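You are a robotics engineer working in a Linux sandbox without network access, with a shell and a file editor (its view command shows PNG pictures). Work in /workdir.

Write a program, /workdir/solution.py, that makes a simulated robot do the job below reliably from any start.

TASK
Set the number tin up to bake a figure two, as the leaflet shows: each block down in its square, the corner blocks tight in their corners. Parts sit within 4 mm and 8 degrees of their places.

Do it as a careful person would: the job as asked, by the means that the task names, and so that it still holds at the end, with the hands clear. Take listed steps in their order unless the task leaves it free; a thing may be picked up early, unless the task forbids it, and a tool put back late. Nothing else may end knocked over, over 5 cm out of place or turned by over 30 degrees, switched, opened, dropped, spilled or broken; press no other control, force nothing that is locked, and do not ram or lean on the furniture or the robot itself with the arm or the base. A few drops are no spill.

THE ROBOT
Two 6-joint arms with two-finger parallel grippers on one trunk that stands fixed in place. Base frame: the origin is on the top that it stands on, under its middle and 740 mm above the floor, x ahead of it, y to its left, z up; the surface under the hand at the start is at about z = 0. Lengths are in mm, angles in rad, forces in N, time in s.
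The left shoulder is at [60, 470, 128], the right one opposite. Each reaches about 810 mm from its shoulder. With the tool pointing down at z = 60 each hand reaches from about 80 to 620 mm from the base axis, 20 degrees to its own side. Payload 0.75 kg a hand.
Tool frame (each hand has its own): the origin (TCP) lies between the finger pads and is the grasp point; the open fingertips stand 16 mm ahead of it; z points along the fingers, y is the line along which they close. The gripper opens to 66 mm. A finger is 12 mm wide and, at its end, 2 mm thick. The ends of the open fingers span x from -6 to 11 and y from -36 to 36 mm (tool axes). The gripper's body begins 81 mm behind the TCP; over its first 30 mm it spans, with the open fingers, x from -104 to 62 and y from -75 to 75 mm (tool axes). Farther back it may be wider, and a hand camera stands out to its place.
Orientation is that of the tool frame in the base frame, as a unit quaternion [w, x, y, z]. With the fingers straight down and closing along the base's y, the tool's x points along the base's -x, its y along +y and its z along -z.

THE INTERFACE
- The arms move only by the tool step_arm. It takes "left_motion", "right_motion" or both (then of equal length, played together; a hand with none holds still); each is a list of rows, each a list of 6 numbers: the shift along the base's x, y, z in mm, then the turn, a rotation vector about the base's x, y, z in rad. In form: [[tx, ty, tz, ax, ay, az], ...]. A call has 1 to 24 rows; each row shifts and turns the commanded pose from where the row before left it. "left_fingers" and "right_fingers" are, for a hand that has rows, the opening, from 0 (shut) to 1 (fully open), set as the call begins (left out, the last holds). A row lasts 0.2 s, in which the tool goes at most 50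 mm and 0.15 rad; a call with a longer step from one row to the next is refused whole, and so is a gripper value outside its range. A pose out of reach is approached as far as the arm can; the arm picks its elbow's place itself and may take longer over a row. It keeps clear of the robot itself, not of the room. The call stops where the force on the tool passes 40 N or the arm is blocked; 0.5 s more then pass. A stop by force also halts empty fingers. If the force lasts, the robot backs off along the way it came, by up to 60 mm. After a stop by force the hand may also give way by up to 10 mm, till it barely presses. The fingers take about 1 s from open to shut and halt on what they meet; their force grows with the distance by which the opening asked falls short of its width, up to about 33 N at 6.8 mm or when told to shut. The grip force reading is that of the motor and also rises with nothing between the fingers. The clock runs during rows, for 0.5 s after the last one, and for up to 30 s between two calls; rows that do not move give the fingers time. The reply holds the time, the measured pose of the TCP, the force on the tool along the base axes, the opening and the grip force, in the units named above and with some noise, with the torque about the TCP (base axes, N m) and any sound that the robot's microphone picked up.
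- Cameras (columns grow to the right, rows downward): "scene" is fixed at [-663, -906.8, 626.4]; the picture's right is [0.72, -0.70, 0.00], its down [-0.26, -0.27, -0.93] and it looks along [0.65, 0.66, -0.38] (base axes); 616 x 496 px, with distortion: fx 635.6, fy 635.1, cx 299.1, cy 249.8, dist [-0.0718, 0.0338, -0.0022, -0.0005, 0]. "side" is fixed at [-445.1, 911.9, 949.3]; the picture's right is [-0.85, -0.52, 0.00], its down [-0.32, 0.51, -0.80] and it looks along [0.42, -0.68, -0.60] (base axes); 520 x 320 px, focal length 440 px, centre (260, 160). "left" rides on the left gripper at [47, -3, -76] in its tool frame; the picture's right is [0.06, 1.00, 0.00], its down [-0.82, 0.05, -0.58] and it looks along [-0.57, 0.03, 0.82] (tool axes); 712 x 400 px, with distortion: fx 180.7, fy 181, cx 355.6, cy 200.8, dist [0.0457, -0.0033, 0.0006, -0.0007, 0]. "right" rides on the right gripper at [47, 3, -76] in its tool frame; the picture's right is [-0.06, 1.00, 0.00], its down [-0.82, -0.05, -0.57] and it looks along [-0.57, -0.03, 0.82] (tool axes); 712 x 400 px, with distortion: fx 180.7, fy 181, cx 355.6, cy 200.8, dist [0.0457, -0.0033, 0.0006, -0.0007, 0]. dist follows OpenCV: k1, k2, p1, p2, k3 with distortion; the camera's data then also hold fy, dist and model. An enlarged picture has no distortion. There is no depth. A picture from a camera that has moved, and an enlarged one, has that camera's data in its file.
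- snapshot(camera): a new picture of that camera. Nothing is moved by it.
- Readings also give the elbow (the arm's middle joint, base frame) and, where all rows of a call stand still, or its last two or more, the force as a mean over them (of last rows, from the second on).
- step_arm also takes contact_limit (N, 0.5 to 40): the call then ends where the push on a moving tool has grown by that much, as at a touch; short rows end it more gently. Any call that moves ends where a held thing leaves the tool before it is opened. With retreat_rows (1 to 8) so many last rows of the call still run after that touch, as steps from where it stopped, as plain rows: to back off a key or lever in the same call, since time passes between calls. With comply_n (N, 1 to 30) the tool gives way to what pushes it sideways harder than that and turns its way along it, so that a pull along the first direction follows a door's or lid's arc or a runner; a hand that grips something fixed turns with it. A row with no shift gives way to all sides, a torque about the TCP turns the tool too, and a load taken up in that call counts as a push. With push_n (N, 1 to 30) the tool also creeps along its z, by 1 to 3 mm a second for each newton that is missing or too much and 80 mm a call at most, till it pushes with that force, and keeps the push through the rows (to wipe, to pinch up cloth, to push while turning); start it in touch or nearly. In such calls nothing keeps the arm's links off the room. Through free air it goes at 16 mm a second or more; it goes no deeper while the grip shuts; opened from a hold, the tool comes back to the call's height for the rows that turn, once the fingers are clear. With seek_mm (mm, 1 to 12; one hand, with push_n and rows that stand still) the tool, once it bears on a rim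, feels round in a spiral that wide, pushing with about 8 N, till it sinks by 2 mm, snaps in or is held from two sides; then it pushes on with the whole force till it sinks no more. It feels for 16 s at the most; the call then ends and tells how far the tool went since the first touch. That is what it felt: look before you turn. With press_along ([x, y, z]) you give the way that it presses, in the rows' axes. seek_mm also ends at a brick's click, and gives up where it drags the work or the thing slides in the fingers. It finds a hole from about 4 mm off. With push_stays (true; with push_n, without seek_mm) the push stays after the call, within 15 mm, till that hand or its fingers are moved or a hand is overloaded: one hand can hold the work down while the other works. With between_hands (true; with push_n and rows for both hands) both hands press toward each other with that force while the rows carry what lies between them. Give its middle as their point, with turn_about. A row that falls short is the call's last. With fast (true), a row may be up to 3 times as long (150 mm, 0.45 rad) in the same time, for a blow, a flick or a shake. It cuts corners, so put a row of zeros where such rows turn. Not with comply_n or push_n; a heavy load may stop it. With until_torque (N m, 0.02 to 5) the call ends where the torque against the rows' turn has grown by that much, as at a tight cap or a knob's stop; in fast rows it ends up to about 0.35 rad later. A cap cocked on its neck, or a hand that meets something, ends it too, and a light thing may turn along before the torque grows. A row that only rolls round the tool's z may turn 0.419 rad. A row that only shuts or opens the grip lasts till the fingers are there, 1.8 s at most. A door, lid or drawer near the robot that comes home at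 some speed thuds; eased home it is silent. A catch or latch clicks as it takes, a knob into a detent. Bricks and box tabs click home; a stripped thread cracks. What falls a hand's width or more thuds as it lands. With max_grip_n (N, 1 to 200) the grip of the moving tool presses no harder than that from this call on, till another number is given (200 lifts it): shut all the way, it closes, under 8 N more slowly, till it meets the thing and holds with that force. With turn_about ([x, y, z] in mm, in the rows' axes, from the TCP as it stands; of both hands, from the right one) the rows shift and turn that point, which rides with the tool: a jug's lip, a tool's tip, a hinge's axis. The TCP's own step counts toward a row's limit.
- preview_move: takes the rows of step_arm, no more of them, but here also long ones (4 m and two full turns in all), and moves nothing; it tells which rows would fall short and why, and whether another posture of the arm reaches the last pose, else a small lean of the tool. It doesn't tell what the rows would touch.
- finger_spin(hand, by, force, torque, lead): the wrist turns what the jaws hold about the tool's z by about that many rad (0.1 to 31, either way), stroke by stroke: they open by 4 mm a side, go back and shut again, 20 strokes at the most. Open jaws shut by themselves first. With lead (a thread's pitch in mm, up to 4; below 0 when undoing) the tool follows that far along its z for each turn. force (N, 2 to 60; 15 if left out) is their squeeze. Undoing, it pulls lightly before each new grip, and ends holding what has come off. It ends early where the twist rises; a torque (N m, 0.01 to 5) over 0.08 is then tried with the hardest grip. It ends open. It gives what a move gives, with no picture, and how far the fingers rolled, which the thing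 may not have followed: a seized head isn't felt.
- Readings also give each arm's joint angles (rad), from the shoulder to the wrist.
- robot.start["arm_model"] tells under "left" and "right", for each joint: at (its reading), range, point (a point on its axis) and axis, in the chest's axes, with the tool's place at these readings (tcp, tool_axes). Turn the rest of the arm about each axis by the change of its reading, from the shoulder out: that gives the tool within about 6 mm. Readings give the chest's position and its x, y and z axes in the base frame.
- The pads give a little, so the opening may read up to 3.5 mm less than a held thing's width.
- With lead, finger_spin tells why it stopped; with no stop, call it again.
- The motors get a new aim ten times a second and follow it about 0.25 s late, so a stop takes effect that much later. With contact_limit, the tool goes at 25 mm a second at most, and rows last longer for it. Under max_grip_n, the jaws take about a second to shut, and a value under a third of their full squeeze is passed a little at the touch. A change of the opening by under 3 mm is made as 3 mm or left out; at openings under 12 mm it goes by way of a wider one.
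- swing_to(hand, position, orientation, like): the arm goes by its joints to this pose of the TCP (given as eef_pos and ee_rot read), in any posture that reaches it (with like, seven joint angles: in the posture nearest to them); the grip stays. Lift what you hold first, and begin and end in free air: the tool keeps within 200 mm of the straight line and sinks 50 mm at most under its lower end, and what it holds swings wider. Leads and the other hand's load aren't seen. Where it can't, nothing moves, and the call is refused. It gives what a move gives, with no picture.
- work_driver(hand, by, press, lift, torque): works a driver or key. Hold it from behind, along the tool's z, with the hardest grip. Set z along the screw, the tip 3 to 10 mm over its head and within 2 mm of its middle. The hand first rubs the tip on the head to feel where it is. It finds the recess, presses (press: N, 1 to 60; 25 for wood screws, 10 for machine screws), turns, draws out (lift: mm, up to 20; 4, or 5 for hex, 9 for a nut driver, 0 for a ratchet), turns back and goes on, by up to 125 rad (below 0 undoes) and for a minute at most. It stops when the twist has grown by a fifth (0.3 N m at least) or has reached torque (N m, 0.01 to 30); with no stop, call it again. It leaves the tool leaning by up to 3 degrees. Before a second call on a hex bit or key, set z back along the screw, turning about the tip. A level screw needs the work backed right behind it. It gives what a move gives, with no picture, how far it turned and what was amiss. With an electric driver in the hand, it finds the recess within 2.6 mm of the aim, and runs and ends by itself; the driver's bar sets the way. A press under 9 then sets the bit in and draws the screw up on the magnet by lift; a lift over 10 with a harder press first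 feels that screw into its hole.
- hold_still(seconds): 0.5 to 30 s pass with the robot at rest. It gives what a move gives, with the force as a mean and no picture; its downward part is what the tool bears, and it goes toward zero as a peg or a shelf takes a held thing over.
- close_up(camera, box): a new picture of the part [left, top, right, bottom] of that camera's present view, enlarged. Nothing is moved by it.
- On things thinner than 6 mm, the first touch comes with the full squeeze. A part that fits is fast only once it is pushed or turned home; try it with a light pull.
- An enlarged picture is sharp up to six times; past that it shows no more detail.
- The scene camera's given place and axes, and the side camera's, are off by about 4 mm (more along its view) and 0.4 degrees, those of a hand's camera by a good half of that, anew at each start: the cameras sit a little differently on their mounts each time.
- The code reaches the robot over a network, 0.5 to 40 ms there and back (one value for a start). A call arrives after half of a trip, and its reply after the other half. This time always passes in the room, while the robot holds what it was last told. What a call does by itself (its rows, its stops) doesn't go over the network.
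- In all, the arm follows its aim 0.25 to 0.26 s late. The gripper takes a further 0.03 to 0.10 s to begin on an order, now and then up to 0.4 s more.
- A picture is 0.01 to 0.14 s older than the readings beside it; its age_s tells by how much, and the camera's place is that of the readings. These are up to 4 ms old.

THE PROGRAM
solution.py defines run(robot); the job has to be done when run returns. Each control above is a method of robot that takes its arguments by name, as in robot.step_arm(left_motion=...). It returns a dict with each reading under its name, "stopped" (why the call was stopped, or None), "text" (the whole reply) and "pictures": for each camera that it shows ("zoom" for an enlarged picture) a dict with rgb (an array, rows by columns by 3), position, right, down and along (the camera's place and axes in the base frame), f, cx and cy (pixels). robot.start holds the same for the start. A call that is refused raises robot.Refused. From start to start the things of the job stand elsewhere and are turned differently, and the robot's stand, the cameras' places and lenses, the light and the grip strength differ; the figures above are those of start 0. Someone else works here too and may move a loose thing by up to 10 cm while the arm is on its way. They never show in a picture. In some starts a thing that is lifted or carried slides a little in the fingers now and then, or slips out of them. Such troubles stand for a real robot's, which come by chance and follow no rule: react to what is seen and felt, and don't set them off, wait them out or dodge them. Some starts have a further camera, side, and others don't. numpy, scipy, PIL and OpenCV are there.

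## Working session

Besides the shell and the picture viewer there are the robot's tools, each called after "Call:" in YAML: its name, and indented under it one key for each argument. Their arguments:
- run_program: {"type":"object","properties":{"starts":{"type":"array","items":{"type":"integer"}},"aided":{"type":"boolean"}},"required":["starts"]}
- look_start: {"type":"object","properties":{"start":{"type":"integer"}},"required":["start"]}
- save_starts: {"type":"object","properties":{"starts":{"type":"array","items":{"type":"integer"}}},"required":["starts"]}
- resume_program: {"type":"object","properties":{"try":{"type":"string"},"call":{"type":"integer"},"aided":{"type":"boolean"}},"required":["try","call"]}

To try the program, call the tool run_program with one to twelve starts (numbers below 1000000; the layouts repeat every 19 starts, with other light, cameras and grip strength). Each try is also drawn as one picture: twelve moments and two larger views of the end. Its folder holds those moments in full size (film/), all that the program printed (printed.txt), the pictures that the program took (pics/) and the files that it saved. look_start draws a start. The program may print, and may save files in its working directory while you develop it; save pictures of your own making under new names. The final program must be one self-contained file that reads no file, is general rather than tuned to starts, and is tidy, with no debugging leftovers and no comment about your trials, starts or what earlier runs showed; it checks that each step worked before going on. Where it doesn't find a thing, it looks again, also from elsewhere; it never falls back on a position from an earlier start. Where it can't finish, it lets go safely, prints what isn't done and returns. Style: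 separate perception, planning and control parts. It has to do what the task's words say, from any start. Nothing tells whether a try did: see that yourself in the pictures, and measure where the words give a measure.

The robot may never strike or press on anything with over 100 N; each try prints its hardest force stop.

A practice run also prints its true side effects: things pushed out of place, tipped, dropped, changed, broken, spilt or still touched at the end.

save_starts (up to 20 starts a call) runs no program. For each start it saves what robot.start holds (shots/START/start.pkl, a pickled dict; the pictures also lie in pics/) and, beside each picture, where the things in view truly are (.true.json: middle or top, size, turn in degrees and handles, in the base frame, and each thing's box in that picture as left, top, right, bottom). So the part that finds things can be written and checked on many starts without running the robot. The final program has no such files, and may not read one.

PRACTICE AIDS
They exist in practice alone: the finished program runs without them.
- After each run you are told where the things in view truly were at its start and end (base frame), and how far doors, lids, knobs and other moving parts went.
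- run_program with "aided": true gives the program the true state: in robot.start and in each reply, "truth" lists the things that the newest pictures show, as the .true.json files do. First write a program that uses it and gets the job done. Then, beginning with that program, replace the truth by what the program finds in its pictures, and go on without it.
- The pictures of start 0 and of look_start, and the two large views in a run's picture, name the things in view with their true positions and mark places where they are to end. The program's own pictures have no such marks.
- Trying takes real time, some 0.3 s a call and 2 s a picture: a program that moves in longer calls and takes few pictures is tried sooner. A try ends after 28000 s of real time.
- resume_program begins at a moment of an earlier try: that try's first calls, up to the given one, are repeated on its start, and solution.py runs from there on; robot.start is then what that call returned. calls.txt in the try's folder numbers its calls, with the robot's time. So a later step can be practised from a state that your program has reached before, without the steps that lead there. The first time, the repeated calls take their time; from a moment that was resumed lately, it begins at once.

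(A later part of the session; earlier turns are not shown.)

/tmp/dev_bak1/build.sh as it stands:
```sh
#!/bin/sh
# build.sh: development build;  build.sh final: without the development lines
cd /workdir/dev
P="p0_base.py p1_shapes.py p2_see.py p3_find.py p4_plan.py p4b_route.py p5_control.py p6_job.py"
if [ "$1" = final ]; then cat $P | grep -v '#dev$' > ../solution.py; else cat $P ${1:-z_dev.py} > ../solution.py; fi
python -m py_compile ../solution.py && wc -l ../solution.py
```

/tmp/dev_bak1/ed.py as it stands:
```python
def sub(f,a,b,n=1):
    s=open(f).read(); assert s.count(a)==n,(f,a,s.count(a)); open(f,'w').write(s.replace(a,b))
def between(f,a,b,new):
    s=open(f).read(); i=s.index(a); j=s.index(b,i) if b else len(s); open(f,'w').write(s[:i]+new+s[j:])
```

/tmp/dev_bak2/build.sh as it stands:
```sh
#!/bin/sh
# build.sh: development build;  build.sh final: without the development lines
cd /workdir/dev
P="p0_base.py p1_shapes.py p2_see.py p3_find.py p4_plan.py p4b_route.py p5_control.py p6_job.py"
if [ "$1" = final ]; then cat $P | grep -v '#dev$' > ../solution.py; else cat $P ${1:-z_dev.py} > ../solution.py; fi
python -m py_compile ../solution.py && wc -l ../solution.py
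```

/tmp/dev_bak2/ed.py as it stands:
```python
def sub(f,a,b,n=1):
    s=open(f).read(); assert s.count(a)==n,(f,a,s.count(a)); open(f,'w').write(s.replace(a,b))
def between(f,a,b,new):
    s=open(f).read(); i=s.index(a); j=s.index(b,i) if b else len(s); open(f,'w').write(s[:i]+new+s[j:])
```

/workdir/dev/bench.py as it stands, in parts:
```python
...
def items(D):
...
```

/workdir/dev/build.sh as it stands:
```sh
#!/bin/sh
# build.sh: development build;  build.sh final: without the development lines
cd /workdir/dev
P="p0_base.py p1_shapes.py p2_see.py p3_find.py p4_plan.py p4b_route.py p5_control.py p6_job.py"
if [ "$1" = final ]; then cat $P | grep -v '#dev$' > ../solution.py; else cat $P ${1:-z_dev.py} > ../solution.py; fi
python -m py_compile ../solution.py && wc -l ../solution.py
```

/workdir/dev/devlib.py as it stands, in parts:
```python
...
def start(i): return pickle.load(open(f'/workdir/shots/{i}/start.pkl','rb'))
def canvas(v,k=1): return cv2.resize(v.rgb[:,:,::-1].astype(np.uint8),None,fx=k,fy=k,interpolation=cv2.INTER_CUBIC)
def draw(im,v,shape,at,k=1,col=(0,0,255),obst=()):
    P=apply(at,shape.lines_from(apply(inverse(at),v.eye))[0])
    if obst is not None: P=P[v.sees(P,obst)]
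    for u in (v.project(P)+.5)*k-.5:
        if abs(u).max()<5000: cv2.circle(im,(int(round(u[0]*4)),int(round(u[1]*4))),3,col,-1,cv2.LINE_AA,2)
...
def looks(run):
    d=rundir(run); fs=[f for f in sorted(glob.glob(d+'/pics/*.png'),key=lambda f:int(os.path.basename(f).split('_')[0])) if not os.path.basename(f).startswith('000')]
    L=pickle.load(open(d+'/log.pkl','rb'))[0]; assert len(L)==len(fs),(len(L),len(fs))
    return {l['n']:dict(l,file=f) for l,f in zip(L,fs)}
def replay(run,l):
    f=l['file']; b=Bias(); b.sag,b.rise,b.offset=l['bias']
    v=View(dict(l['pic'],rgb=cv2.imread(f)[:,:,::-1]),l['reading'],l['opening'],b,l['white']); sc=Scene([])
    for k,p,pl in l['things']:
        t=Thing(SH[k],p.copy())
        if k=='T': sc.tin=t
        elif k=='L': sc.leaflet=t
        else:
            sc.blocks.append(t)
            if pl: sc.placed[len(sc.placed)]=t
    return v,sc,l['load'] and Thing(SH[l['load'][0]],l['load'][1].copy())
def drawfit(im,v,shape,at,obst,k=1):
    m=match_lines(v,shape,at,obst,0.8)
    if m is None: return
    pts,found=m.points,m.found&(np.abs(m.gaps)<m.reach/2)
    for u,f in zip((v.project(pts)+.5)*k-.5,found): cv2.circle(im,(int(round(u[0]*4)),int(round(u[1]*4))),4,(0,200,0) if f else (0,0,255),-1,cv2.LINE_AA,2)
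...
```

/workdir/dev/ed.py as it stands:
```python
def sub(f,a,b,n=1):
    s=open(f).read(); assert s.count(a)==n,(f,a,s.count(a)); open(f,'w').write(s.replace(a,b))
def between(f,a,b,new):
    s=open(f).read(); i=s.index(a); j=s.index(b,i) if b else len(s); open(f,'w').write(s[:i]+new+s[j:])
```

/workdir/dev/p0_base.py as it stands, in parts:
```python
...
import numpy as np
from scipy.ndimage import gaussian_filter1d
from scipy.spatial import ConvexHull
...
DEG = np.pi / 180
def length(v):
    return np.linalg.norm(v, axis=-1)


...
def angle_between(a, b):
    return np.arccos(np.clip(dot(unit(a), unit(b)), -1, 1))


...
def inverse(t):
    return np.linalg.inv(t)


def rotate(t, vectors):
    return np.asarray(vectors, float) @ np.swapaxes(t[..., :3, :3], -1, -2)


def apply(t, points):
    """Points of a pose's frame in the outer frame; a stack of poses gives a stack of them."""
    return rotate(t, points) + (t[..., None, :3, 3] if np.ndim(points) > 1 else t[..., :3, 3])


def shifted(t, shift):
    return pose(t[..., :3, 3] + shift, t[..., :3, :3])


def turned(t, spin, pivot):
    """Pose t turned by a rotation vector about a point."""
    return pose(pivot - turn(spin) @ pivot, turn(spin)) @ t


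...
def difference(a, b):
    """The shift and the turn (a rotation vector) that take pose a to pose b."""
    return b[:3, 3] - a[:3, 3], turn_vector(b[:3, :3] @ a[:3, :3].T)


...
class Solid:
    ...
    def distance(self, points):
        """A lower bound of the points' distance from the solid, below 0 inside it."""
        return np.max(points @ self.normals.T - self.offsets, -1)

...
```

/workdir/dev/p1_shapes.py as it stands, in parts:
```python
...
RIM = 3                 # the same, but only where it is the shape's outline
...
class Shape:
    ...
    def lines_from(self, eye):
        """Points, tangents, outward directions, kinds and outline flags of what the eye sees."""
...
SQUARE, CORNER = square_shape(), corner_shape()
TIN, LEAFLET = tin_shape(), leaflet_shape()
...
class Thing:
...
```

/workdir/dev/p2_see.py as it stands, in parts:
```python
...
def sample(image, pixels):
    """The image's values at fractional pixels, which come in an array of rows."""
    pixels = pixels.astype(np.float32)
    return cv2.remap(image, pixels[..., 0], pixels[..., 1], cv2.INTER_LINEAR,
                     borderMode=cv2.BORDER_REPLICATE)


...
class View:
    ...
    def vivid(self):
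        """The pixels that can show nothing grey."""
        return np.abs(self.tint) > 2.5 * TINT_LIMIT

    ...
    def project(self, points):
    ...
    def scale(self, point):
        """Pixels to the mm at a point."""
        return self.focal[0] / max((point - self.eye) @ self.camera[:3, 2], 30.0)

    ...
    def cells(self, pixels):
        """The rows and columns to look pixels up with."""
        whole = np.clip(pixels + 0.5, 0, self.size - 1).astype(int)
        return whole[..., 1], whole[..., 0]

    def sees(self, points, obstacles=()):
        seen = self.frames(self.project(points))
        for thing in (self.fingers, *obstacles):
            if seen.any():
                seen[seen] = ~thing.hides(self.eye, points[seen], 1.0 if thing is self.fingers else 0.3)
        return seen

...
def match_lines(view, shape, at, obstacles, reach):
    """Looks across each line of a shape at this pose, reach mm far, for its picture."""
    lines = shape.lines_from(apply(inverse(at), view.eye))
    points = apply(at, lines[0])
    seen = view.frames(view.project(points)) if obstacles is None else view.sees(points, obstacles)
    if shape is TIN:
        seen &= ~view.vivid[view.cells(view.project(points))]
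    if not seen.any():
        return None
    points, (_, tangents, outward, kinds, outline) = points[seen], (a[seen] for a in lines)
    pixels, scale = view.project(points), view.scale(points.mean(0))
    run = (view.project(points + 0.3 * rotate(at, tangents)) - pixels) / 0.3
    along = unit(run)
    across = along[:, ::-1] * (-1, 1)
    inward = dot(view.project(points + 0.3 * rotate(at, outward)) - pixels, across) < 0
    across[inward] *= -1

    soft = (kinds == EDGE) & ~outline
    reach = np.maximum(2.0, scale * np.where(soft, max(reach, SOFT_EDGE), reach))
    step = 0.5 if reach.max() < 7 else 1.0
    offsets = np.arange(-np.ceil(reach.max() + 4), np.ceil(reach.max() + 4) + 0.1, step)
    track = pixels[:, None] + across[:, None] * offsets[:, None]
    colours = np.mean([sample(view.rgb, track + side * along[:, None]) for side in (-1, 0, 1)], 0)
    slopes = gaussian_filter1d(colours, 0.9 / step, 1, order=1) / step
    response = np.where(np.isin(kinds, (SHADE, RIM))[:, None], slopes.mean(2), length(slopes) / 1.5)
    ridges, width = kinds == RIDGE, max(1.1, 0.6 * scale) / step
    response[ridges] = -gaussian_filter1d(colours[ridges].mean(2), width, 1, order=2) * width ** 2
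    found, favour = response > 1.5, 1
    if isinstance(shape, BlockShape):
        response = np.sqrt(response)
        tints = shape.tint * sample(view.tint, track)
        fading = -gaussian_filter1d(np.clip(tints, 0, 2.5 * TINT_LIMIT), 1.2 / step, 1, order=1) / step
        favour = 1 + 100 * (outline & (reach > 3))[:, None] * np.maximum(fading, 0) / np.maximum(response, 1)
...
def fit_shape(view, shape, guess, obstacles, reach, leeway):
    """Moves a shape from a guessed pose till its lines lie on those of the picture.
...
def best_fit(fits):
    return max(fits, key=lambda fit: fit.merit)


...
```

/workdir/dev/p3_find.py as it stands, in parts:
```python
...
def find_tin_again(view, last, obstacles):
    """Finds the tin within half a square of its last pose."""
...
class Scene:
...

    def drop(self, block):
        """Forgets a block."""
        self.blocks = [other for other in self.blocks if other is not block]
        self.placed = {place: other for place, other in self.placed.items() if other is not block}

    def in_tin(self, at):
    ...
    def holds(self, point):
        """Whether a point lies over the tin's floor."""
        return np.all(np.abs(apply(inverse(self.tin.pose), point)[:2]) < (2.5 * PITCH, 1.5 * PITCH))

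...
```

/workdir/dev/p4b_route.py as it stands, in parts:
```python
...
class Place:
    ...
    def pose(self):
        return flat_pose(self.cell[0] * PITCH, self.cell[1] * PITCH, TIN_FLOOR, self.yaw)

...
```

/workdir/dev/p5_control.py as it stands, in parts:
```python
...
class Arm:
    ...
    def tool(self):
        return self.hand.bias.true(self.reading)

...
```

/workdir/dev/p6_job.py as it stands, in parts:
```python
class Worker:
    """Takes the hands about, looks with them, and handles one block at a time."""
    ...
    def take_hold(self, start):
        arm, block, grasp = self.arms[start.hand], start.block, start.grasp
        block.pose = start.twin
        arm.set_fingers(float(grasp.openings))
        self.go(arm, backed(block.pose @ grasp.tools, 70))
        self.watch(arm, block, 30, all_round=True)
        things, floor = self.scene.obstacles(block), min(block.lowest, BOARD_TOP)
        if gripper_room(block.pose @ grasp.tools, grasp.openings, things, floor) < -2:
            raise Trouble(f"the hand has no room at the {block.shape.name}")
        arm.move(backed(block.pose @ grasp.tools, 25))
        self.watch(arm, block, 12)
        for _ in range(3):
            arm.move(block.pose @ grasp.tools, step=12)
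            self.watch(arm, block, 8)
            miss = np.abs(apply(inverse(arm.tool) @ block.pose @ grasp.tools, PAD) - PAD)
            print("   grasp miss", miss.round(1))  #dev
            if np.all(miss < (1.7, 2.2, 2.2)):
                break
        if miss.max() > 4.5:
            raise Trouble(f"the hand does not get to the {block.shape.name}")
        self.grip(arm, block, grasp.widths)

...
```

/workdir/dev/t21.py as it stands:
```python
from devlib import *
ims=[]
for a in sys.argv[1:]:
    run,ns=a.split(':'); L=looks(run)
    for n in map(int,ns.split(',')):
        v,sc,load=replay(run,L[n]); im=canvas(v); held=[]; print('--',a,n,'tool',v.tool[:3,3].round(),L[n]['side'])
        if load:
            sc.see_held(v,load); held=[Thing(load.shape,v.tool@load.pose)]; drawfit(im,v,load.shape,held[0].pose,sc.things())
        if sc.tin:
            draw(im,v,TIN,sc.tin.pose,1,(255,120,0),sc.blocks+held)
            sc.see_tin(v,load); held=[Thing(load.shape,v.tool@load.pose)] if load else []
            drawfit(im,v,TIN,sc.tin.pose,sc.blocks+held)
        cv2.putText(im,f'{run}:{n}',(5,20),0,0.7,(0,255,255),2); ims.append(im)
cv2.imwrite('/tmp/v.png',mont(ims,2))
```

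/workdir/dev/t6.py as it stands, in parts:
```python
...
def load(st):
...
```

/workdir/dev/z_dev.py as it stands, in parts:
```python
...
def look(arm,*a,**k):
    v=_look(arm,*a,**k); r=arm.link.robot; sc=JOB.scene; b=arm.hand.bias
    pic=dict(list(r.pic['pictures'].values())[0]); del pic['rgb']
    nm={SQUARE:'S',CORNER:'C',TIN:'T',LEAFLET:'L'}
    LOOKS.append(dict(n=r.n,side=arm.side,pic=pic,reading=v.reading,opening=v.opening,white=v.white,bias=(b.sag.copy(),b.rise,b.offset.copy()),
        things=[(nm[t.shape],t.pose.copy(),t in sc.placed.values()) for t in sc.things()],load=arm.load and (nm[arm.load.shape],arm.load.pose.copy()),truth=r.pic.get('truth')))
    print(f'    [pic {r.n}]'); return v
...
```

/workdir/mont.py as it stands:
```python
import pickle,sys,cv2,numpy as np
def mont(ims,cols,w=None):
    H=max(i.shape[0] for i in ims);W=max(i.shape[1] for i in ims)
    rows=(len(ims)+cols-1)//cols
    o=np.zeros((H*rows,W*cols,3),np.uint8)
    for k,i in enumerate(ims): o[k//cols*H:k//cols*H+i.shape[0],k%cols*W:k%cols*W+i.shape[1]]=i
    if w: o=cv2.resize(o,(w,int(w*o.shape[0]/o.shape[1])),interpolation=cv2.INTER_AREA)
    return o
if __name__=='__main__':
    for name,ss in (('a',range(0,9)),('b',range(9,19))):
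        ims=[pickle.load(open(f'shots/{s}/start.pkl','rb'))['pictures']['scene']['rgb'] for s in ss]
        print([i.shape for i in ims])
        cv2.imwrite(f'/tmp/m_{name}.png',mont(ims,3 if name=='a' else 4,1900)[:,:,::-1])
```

```bash
cd /workdir/dev; python - <<'E'
from ed import *
f='p3_find.py'
sub(f,'''    def drop(self, block):
        """Forgets a block."""
        self.blocks = [other for other in self.blocks if other is not block]
        self.placed = {place: other for place, other in self.placed.items() if other is not block}
''','''    def loosen(self, block):
        self.placed = {place: other for place, other in self.placed.items() if other is not block}

    def drop(self, block):
        """Forgets a block."""
        self.loosen(block)
        self.blocks = [other for other in self.blocks if other is not block]
''')
sub('p6_job.py',"        block.pose = start.twin\n","        block.pose = start.twin\n        self.scene.loosen(block)\n")
E
cp z_dev.py z_dev2.py; cat >> z_dev2.py <<'E'
_sd=Worker.set_down; RNG=np.random.default_rng(int(time.time()*1000)%100000); TRIED={}
class Off:
    def __init__(s,p,d): s.p,s.d=p,d; s.shape,s.home,s.pose=p.shape,p.home,p.pose
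    def entry(s,*a): return shifted(s.p.entry(*a),s.d)
def sd(self,arm,place):
    TRIED[place]=TRIED.get(place,0)+1
    if TRIED[place]==1:
        d=np.zeros(3); k=RNG.integers(2); h=place.home[k] or RNG.choice((-1,1))
        d[k]=-h*(RNG.uniform(1.5,3.5) if place.shape is SQUARE else RNG.uniform(2.5,6)); print('   OFFSET',d.round(1))
        return _sd(self,arm,Off(place,d))
    return _sd(self,arm,place)
Worker.set_down=sd
E
./build.sh z_dev2.py; python t21.py 12:29 3:151,530 7:162,220 | cut -c1-120
```

```text
2081 ../solution.py
-- 12:29 29 tool [327.  58. 165.] left
        worths [0.81 0.8  0.81]
      held worth 0.81 moved [ 0.5 -0.4  0.2] [ 0.1 -0.2 -0.2]
      tin near hits 175 support 0.64 doubt 1.00
      tin hits 214 support 0.74 moved [-10.1   1.2  -1.5] [ 3.9 -1.  -0.4]
-- 3:151,530 151 tool [328.  22.  84.] right
        worths [0.6  0.6  0.63]
      held worth 0.60 moved [-0.3 -0.4  0.1] [ 0.1 -0.  -0.4]
      tin hits 27 support 0.96 moved [ 0.  -0.7  0.8] [-0.8  0.6 -0.1]
-- 3:151,530 530 tool [329.  12.  84.] right
        worths [0.91 0.69 0.78]
      held worth 0.91 moved [ 0.  -0.6  0. ] [ 0.4 -0.1 -0.1]
      tin hits 129 support 0.98 moved [1.6 1.7 5.1] [-3.7 -0.3 -0.6]
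-- 7:162,220 162 tool [441. 139.  70.] left
        worths [0.8  0.81 0.81]
      held worth 0.80 moved [-0.1 -0.4  0. ] [0.3 0.1 0.1]
      tin hits 59 support 0.92 moved [ 1.1  1.6 -6.6] [-2.4 -2.1 -1.1]
-- 7:162,220 220 tool [309. 123. 290.] left
        worths [0.87 0.86 0.86]
      held worth 0.87 moved [-1.7  0.8  0.5] [-0.5 -0.5  0.1]
      tin near hits 76 support 0.37 doubt 1.00
      tin hits 208 support 0.93 moved [-16.2  -4.3  -2.9] [-1.5  6.8  0. ]
```

```bash
cd /workdir/dev; python - <<'E'
from ed import *
for f in ('z_dev.py','z_dev2.py'): sub(f,"bias=(b.sag.copy(),b.rise,b.offset.copy()),","bias=(b.sag.copy(),b.rise,b.offset.copy()),lev=b.levelled_at,")
sub('devlib.py',"b.sag,b.rise,b.offset=l['bias']","b.sag,b.rise,b.offset=l['bias']; b.levelled_at=l.get('lev')")
from devlib import *
L=looks('12'); v,sc,load=replay('12',L[29]); held=[Thing(load.shape,v.tool@load.pose)]; last=sc.tin.pose; ob=sc.blocks+held
f=find_tin_again(v,last,ob)
for r in (3,6,10,14):
  for lee in ((10,10,5,.04,.04,.05),(30,30,20,.2,.2,.2)):
    g=fit_shape(v,TIN,f.pose,ob,r,lee); print(r,lee[2],g.hits,round(g.support,2),(g.pose[:3,3]-last[:3,3]).round(1),(difference(last,g.pose)[1]/DEG).round(1))
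for dz in (-8,-4,4,8):
    g=fit_shape(v,TIN,shifted(f.pose,dz*Z),ob,6,(10,10,5,.04,.04,.05)); print(dz,g.hits,round(g.support,2),(g.pose[:3,3]-last[:3,3]).round(1),(difference(last,g.pose)[1]/DEG).round(1))
im=canvas(v,2); drawfit(im,v,TIN,f.pose,ob,2); cv2.imwrite('/tmp/v.png',im)
E
```

```text
      tin near hits 181 support 0.64 doubt 1.00
      tin hits 214 support 0.74 moved [-10.1   1.2  -1.5] [ 3.8 -1.  -0.4]
3 5 215 0.74 [-10.2   1.2  -1.5] [ 3.8 -1.  -0.4]
3 20 216 0.74 [-10.2   1.2  -1.5] [ 3.9 -1.  -0.4]
6 5 213 0.73 [-10.2   1.2  -1.6] [ 3.9 -1.  -0.4]
6 20 213 0.73 [-10.2   1.2  -1.6] [ 3.9 -1.  -0.4]
10 5 213 0.73 [-10.2   1.2  -1.6] [ 3.9 -1.  -0.4]
10 20 207 0.71 [-10.3   1.3  -2. ] [ 4.  -1.  -0.5]
14 5 215 0.74 [-10.2   1.2  -1.7] [ 3.9 -1.  -0.4]
14 20 214 0.74 [-10.2   1.2  -1.7] [ 4.  -1.  -0.5]
-8 161 0.54 [-10.3   1.2  -3.8] [ 6.9 -1.6 -0.7]
-4 209 0.72 [-10.2   1.3  -1.9] [ 4.  -1.  -0.5]
4 213 0.73 [-10.2   1.2  -1.5] [ 3.9 -1.  -0.4]
8 215 0.74 [-10.2   1.2  -1.5] [ 3.9 -1.  -0.4]
```

View /tmp/v.png

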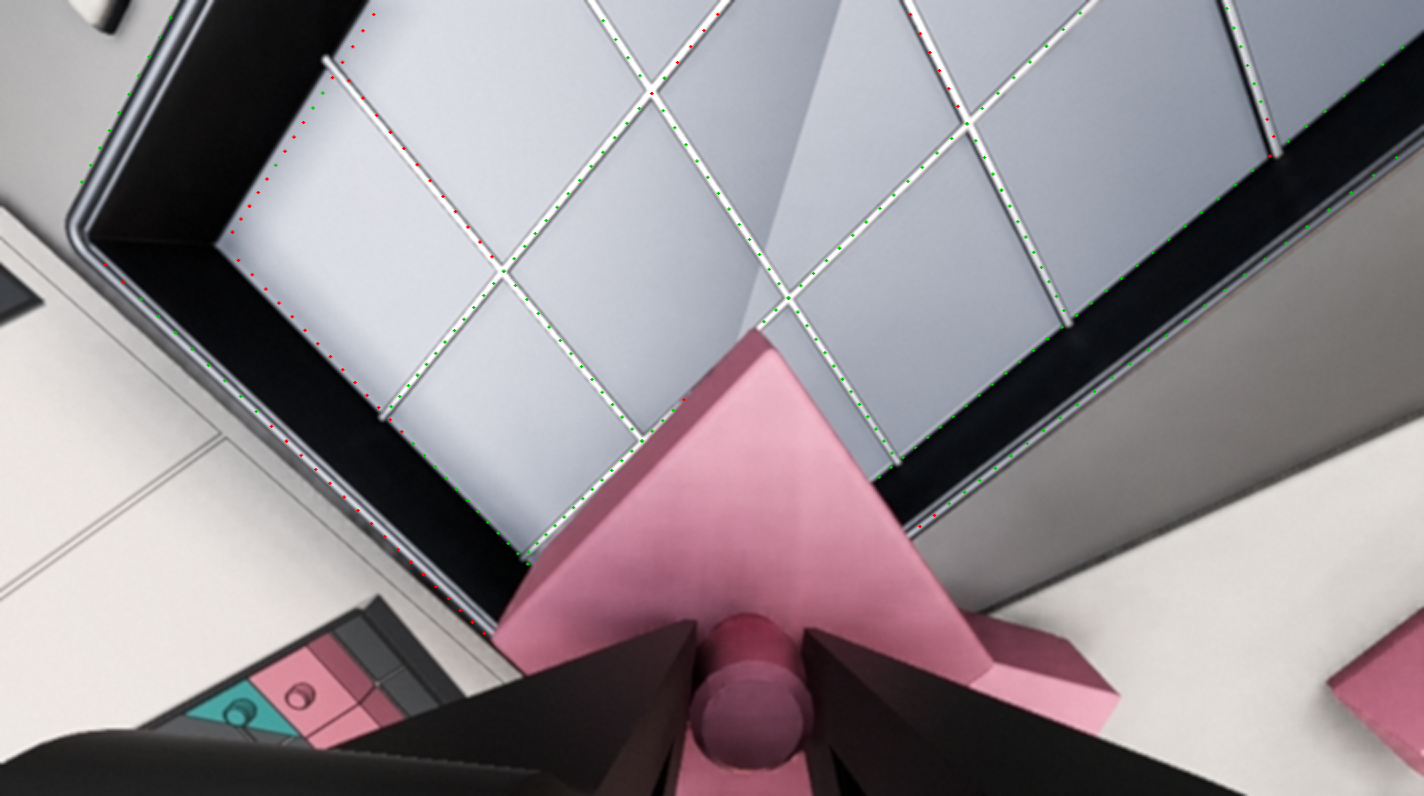

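```bash
cd /workdir/dev; cat > t22.py <<'E'
from devlib import *
import devlib
devlib.print=lambda *a:None
say=lambda *a:sys.stdout.write(' '.join(map(str,a))+'\n')
R=[]; rng=np.random.default_rng(0)
for run in sys.argv[1:]:
    for n,l in list(looks(run).items())[::2]:
        if l['white'] is None: continue
        v,sc,load=replay(run,l)
        if sc.tin is None or sc.tin.distance(v.tool[:3,3]*(1,1,0)+25*Z)>60 and not sc.holds(v.tool[:3,3]): continue
        ob=sc.blocks+([Thing(load.shape,v.tool@load.pose)] if load else []); lee=(8,8,5,.04,.04,.045)
        F=[fit_shape(v,TIN,shifted(turned(sc.tin.pose,rng.normal(0,.7*DEG,3),v.eye),rng.normal(0,1,3)),ob,5,lee) for _ in range(3)]
        b=best_fit(F); q=apply(inverse(b.pose),v.tool[:3,3])
        if b.hits<30: continue
        R.append((b.support,np.mean([f.support for f in F]),max(length(apply(f.pose,q)-v.tool[:3,3]) for f in F),max(angle_between(f.pose[:3,2],b.pose[:3,2]) for f in F)/DEG))
R=np.array(R); say(len(R),'best support',R[:,0].mean().round(3),'mean',R[:,1].mean().round(3),'<.85',(R[:,0]<.85).sum(),'spread mm',np.percentile(R[:,2],[50,90,97]).round(2),'deg',np.percentile(R[:,3],[50,90,97]).round(2))
E
python t22.py 013_start12 013_start7 013_start3; python - <<'E'
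from ed import *
f='p2_see.py'
sub(f,'''    slopes = gaussian_filter1d(colours, 0.9 / step, 1, order=1) / step
''','''    rims = kinds == RIM
    colours[rims] = grey_opening(colours[rims], (1, 2 * round(scale / step) + 1, 1))    # wipes out their gleam
    slopes = gaussian_filter1d(colours, 0.9 / step, 1, order=1) / step
''')
sub('p0_base.py',"import gaussian_filter1d","import gaussian_filter1d, grey_opening")
E
python t22.py 013_start12 013_start7 013_start3;  python t21.py 12:29 | cut -c1-120
```

```text
235 best support 0.921 mean 0.865 <.85 41 spread mm [ 2.53 10.7  18.5 ] deg [0.62 3.79 6.34]
235 best support 0.942 mean 0.906 <.85 20 spread mm [ 0.03  8.74 19.06] deg [0.02 2.8  5.94]
-- 12:29 29 tool [327.  58. 165.] left
        worths [0.81 0.8  0.81]
      held worth 0.81 moved [ 0.5 -0.4  0.2] [ 0.1 -0.2 -0.2]
      tin near hits 173 support 0.63 doubt 1.00
      tin hits 253 support 0.90 moved [-10.2   1.1   0.7] [ 0.8 -0.2 -0.4]
```

```bash
cd /workdir/dev; cat > t23.py <<'E'
from devlib import *
import devlib
devlib.print=lambda *a:None
say=lambda *a:sys.stdout.write(' '.join(map(str,a))+'\n')
R=[]; rng=np.random.default_rng(0); ims=[]
for run in sys.argv[1:]:
    for n,l in list(looks(run).items())[::2]:
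        if l['white'] is None: continue
        v,sc,load=replay(run,l)
        if sc.tin is None or sc.tin.distance(v.tool[:3,3]*(1,1,0)+25*Z)>60 and not sc.holds(v.tool[:3,3]): continue
        ob=sc.blocks+([Thing(load.shape,v.tool@load.pose)] if load else []); lee=(8,8,5,.04,.04,.045)
        F=[fit_shape(v,TIN,shifted(turned(sc.tin.pose,rng.normal(0,.7*DEG,3),v.eye),rng.normal(0,1,3)),ob,5,lee) for _ in range(3)]
        b=best_fit(F); q=apply(inverse(b.pose),v.tool[:3,3])
        if b.hits<30: continue
        w=max(F,key=lambda f:length(apply(f.pose,q)-v.tool[:3,3])); d=length(apply(w.pose,q)-v.tool[:3,3])
        if d>5:
            R.append(f'{run[-2:]}:{n} d {d:.0f} {b.hits} {b.support:.2f} / {w.hits} {w.support:.2f} z {v.tool[2,3]:.0f}')
            im=canvas(v); draw(im,v,TIN,b.pose,1,(255,120,0),ob); drawfit(im,v,TIN,w.pose,ob); cv2.putText(im,R[-1],(5,20),0,0.6,(0,255,255),2); ims.append(im)
say(len(R)); say('; '.join(R)); cv2.imwrite('/tmp/v.png',mont(ims[::max(1,len(ims)//6)][:6],2))
E
python t23.py 013_start12 013_start7 013_start3
```

```text
45
12:16 d 11 87 0.91 / 5 0.05 z 306; 12:35 d 21 293 1.00 / 169 0.57 z 169; 12:94 d 13 143 0.56 / 61 0.25 z 162; 12:126 d 7 222 1.00 / 135 0.64 z 128; 12:163 d 6 52 0.91 / 45 0.78 z 130; 12:176 d 9 51 0.91 / 28 0.60 z 72; 12:189 d 9 85 0.90 / 75 0.84 z 119; 12:297 d 6 109 0.86 / 94 0.73 z 128; 12:346 d 8 111 0.83 / 61 0.49 z 122; 12:366 d 26 205 0.97 / 59 0.29 z 164; t7:12 d 12 179 0.50 / 151 0.45 z 295; t7:16 d 12 44 0.43 / 22 0.21 z 304; t7:83 d 24 169 0.62 / 157 0.65 z 159; t7:134 d 7 192 0.98 / 120 0.59 z 115; t7:189 d 7 65 0.96 / 62 0.87 z 82; t7:198 d 11 62 0.93 / 47 0.76 z 80; t7:204 d 11 60 0.92 / 48 0.82 z 84; t7:213 d 9 56 0.92 / 43 0.71 z 79; t7:218 d 8 48 0.87 / 10 0.18 z 164; t7:222 d 27 37 0.38 / 14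 0.14 z 170; t7:279 d 8 139 0.98 / 82 0.59 z 166; t7:311 d 30 103 0.70 / 78 0.68 z 168; t7:324 d 6 56 0.92 / 58 0.88 z 76; t7:330 d 6 77 0.90 / 64 0.76 z 92; t7:347 d 19 148 0.97 / 79 0.38 z 131; t7:362 d 5 109 0.85 / 88 0.76 z 127; t7:386 d 9 179 0.99 / 98 0.54 z 128; t7:405 d 7 177 0.61 / 115 0.43 z 222; t7:411 d 11 169 0.75 / 87 0.33 z 143; t7:480 d 13 206 0.62 / 153 0.48 z 223; t3:12 d 20 207 0.58 / 151 0.42 z 292; t3:16 d 7 96 0.89 / 46 0.47 z 305; t3:85 d 22 62 0.77 / 38 0.50 z 161; t3:117 d 5 263 0.98 / 185 0.68 z 168; t3:157 d 8 131 0.86 / 76 0.65 z 166; t3:286 d 7 64 1.00 / 47 0.87 z 82; t3:346 d 6 147 1.00 / 69 0.64 z 148; t3:432 d 9 405 0.99 / 269 0.67 z 223; t3:526 d 9 128 0.69 / 88 0.43 z 128; t3:532 d 19 227 0.99 / 160 0.72 z 167; t3:683 d 11 240 0.79 / 83 0.34 z 289; t3:708 d 11 248 0.99 / 170 0.73 z 143; t3:747 d 18 117 0.99 / 87 0.43 z 160; t3:759 d 5 186 0.79 / 170 0.67 z 289; t3:840 d 6 76 1.00 / 51 0.60 z 69
```

View /tmp/v.png

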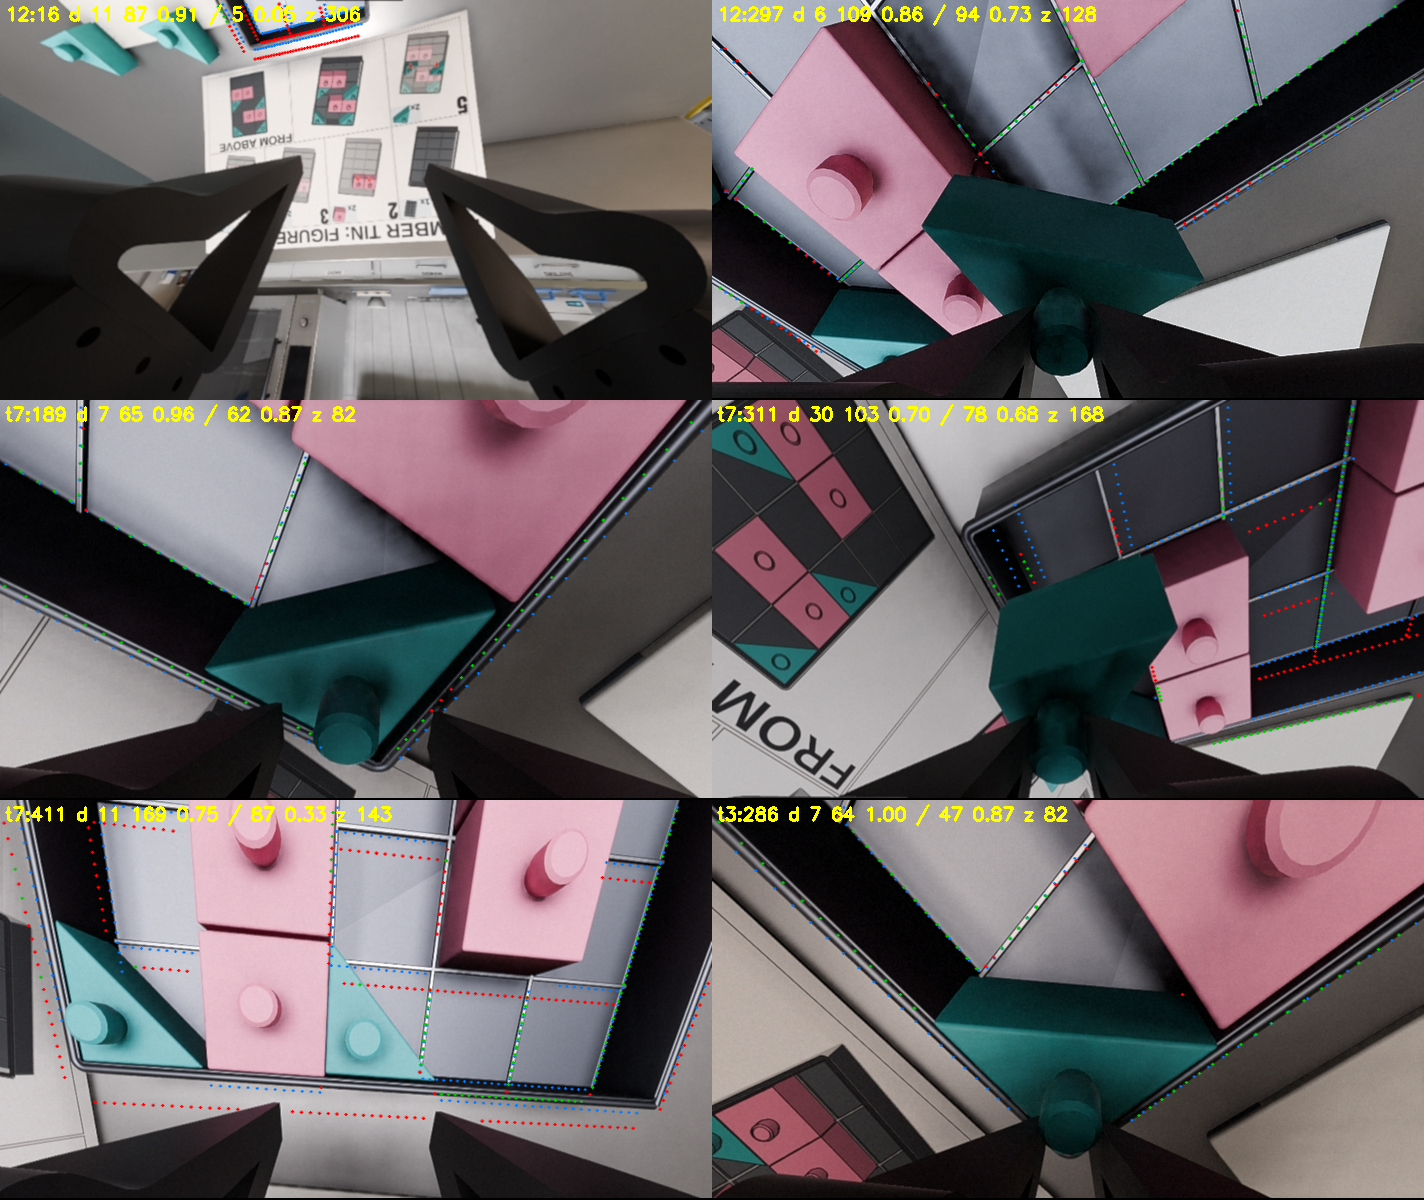

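```bash
cd /workdir/dev; python - <<'E'
from ed import *
f='p2_see.py'
sub(f,'''    rims = kinds == RIM
    colours[rims] = grey_opening(colours[rims], (1, 2 * round(scale / step) + 1, 1))    # wipes out their gleam
''','''    colours[rims] = grey_opening(colours[rims], (1, 2 * round(gleam / step) + 1, 1))
''')
sub(f,'''    offsets = np.arange(-np.ceil(reach.max() + 4), np.ceil(reach.max() + 4) + 0.1, step)
''','''    rims = kinds == RIM         # the light streaks on them are wiped out, gleam pixels to each side
    gleam = 1.3 * view.scale(points[rims].mean(0)) if rims.any() else 0
    span = np.ceil(reach.max() + 4 + gleam)
    offsets = np.arange(-span, span + 0.1, step)
''')
E
python t22.py 013_start12 013_start7 013_start3; python t23.py 013_start7 | tr ';' '\n' | grep -E "z (6|7|8|9|1[012]).$"
```

```text
235 best support 0.939 mean 0.9 <.85 22 spread mm [ 0.03  9.22 19.44] deg [0.02 2.77 6.03]
 t7:57 d 9 241 0.98 / 152 0.62 z 128
 t7:152 d 5 82 0.92 / 69 0.81 z 129
 t7:189 d 10 65 0.96 / 52 0.80 z 82
 t7:198 d 11 62 0.93 / 48 0.78 z 80
 t7:213 d 9 55 0.91 / 46 0.83 z 79
 t7:386 d 6 179 0.99 / 108 0.60 z 128
```

```bash
cd /workdir/dev; python - <<'E'
from devlib import *
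import matplotlib; matplotlib.use('Agg')
import matplotlib.pyplot as plt
L=looks('013_start7'); v,sc,load=replay('013_start7',L[189]); ob=sc.blocks
f=best_fit([fit_shape(v,TIN,shifted(sc.tin.pose,dz*Z),ob,5,(8,8,5,.04,.04,.045)) for dz in(-4,0,4,8)]); print(f.hits,f.support)
fig,ax=plt.subplots(2,2,figsize=(14,9)); ax=ax.ravel()
im=canvas(v,1); drawfit(im,v,TIN,f.pose,ob); ax[0].imshow(im[:,:,::-1])
pts,tan,out,kinds,ol=TIN.lines_from(apply(inverse(f.pose),v.eye)); P=apply(f.pose,pts); s=v.sees(P,ob)&(kinds==RIM)
for i in np.flatnonzero(s)[::3]:
    t=np.arange(-9,7,.1); tr=v.project(P[i]+t[:,None]*rotate(f.pose,out[i])); ax[1 if abs(tan[i][0])>.5 else 2].plot(t,sample(v.rgb,tr[None])[0].mean(1))
plt.savefig('/tmp/v.png',dpi=90)
E
```

```text
Traceback (most recent call last):
  File "<stdin>", line 2, in <module>
ModuleNotFoundError: No module named 'matplotlib'
```

View /tmp/v.png

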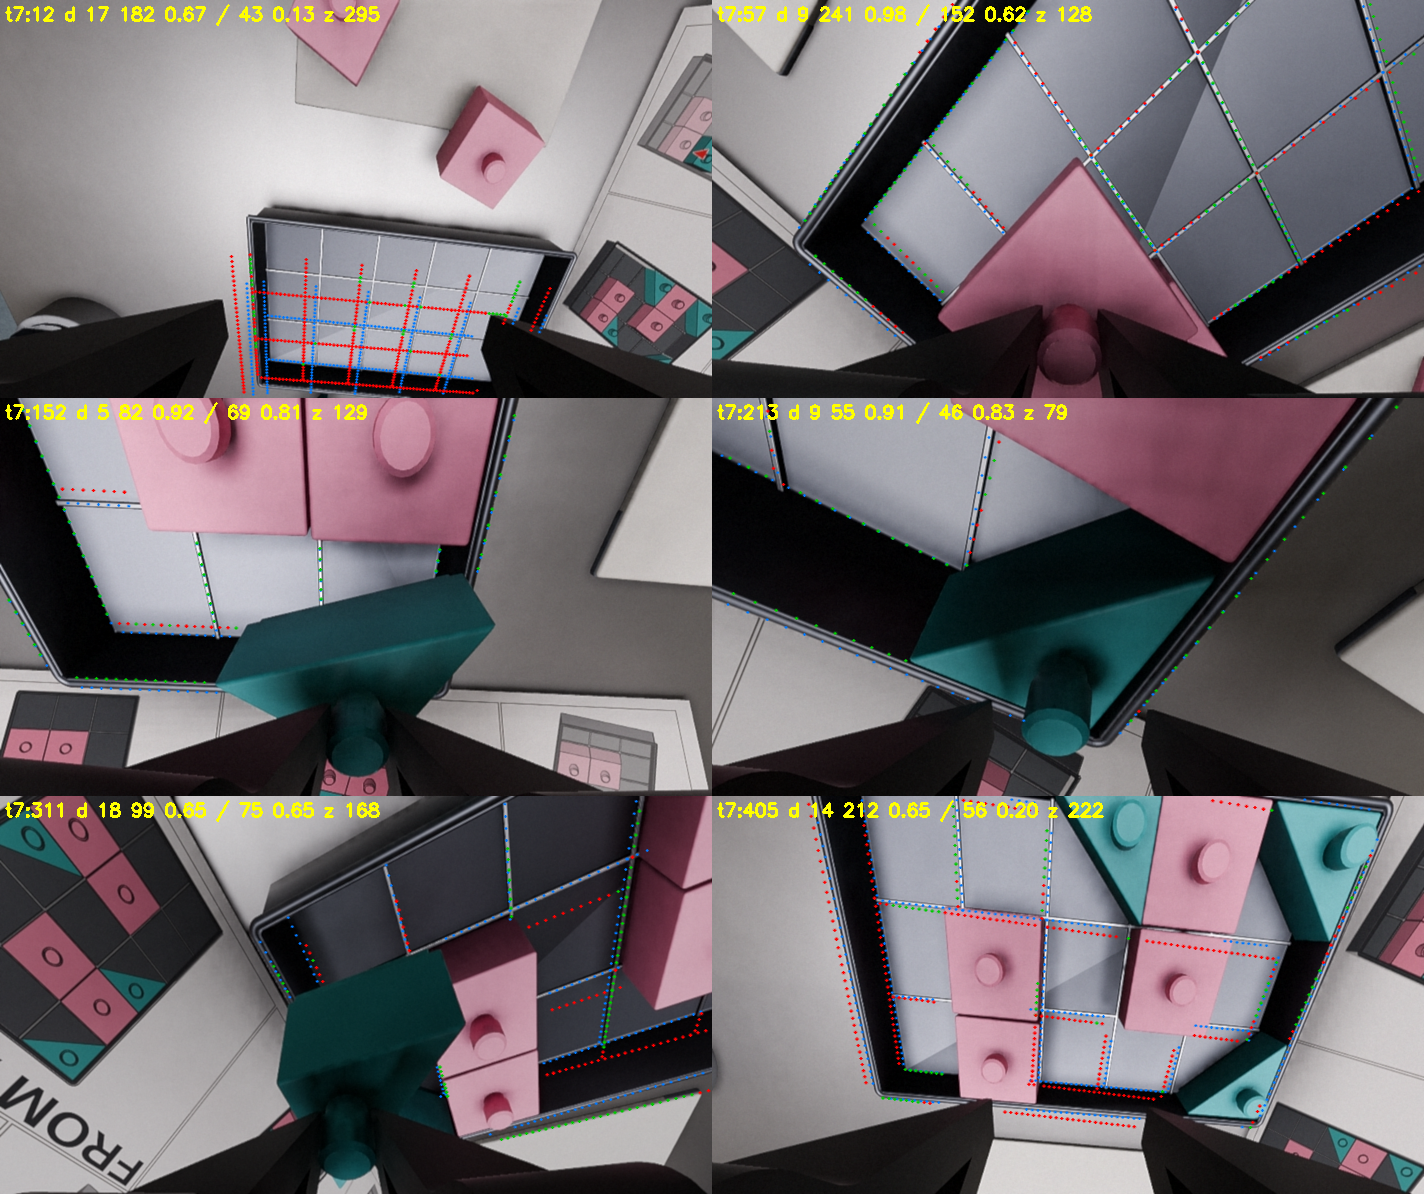

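```bash
cd /workdir/dev; python - <<'E'
from ed import *
f='p2_see.py'
sub(f,'''        seen &= ~view.vivid[view.cells(view.project(points))]
''','''        seen &= ~view.vivid[view.cells(view.project(points))] & ((lines[3] != RIM) | (reach < 2.3))
''')
E
python t22.py 013_start12 013_start7 013_start3; python t23.py 013_start12 013_start7 013_start3 | tr ';' '\n' | grep -E "z (6|7|8|9|1[012]).$"
```

```text
235 best support 0.936 mean 0.899 <.85 25 spread mm [ 0.03  9.54 16.07] deg [0.02 3.21 4.4 ]
 12:346 d 10 111 0.83 / 75 0.66 z 122
 t7:156 d 9 65 0.97 / 54 0.86 z 76
 t7:180 d 7 63 0.94 / 53 0.79 z 80
 t7:290 d 21 47 0.97 / 48 0.76 z 70
 t7:316 d 6 70 0.97 / 58 0.92 z 87
 t7:324 d 6 56 0.92 / 58 0.89 z 76
 t7:330 d 8 76 0.90 / 56 0.85 z 92
 t7:339 d 8 71 0.91 / 53 0.91 z 87
 t7:386 d 9 179 0.99 / 96 0.53 z 128
 t3:271 d 9 62 0.80 / 54 0.76 z 76
 t3:286 d 7 65 1.00 / 46 0.94 z 82
 t3:452 d 7 136 0.99 / 85 0.65 z 84
 t3:526 d 10 179 0.98 / 133 0.67 z 128
 t3:581 d 6 185 0.97 / 114 0.60 z 117
 t3:634 d 8 151 1.00 / 80 0.54 z 103
 t3:826 d 10 155 0.94 / 111 0.64 z 128
 t3:840 d 11 76 1.00 / 42 0.54 z 69
 t3:861 d 6 87 0.85 / 79 0.78 z 72
```

```bash
cd /workdir/dev; ./build.sh z_dev2.py
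```

```text
2085 ../solution.py
```

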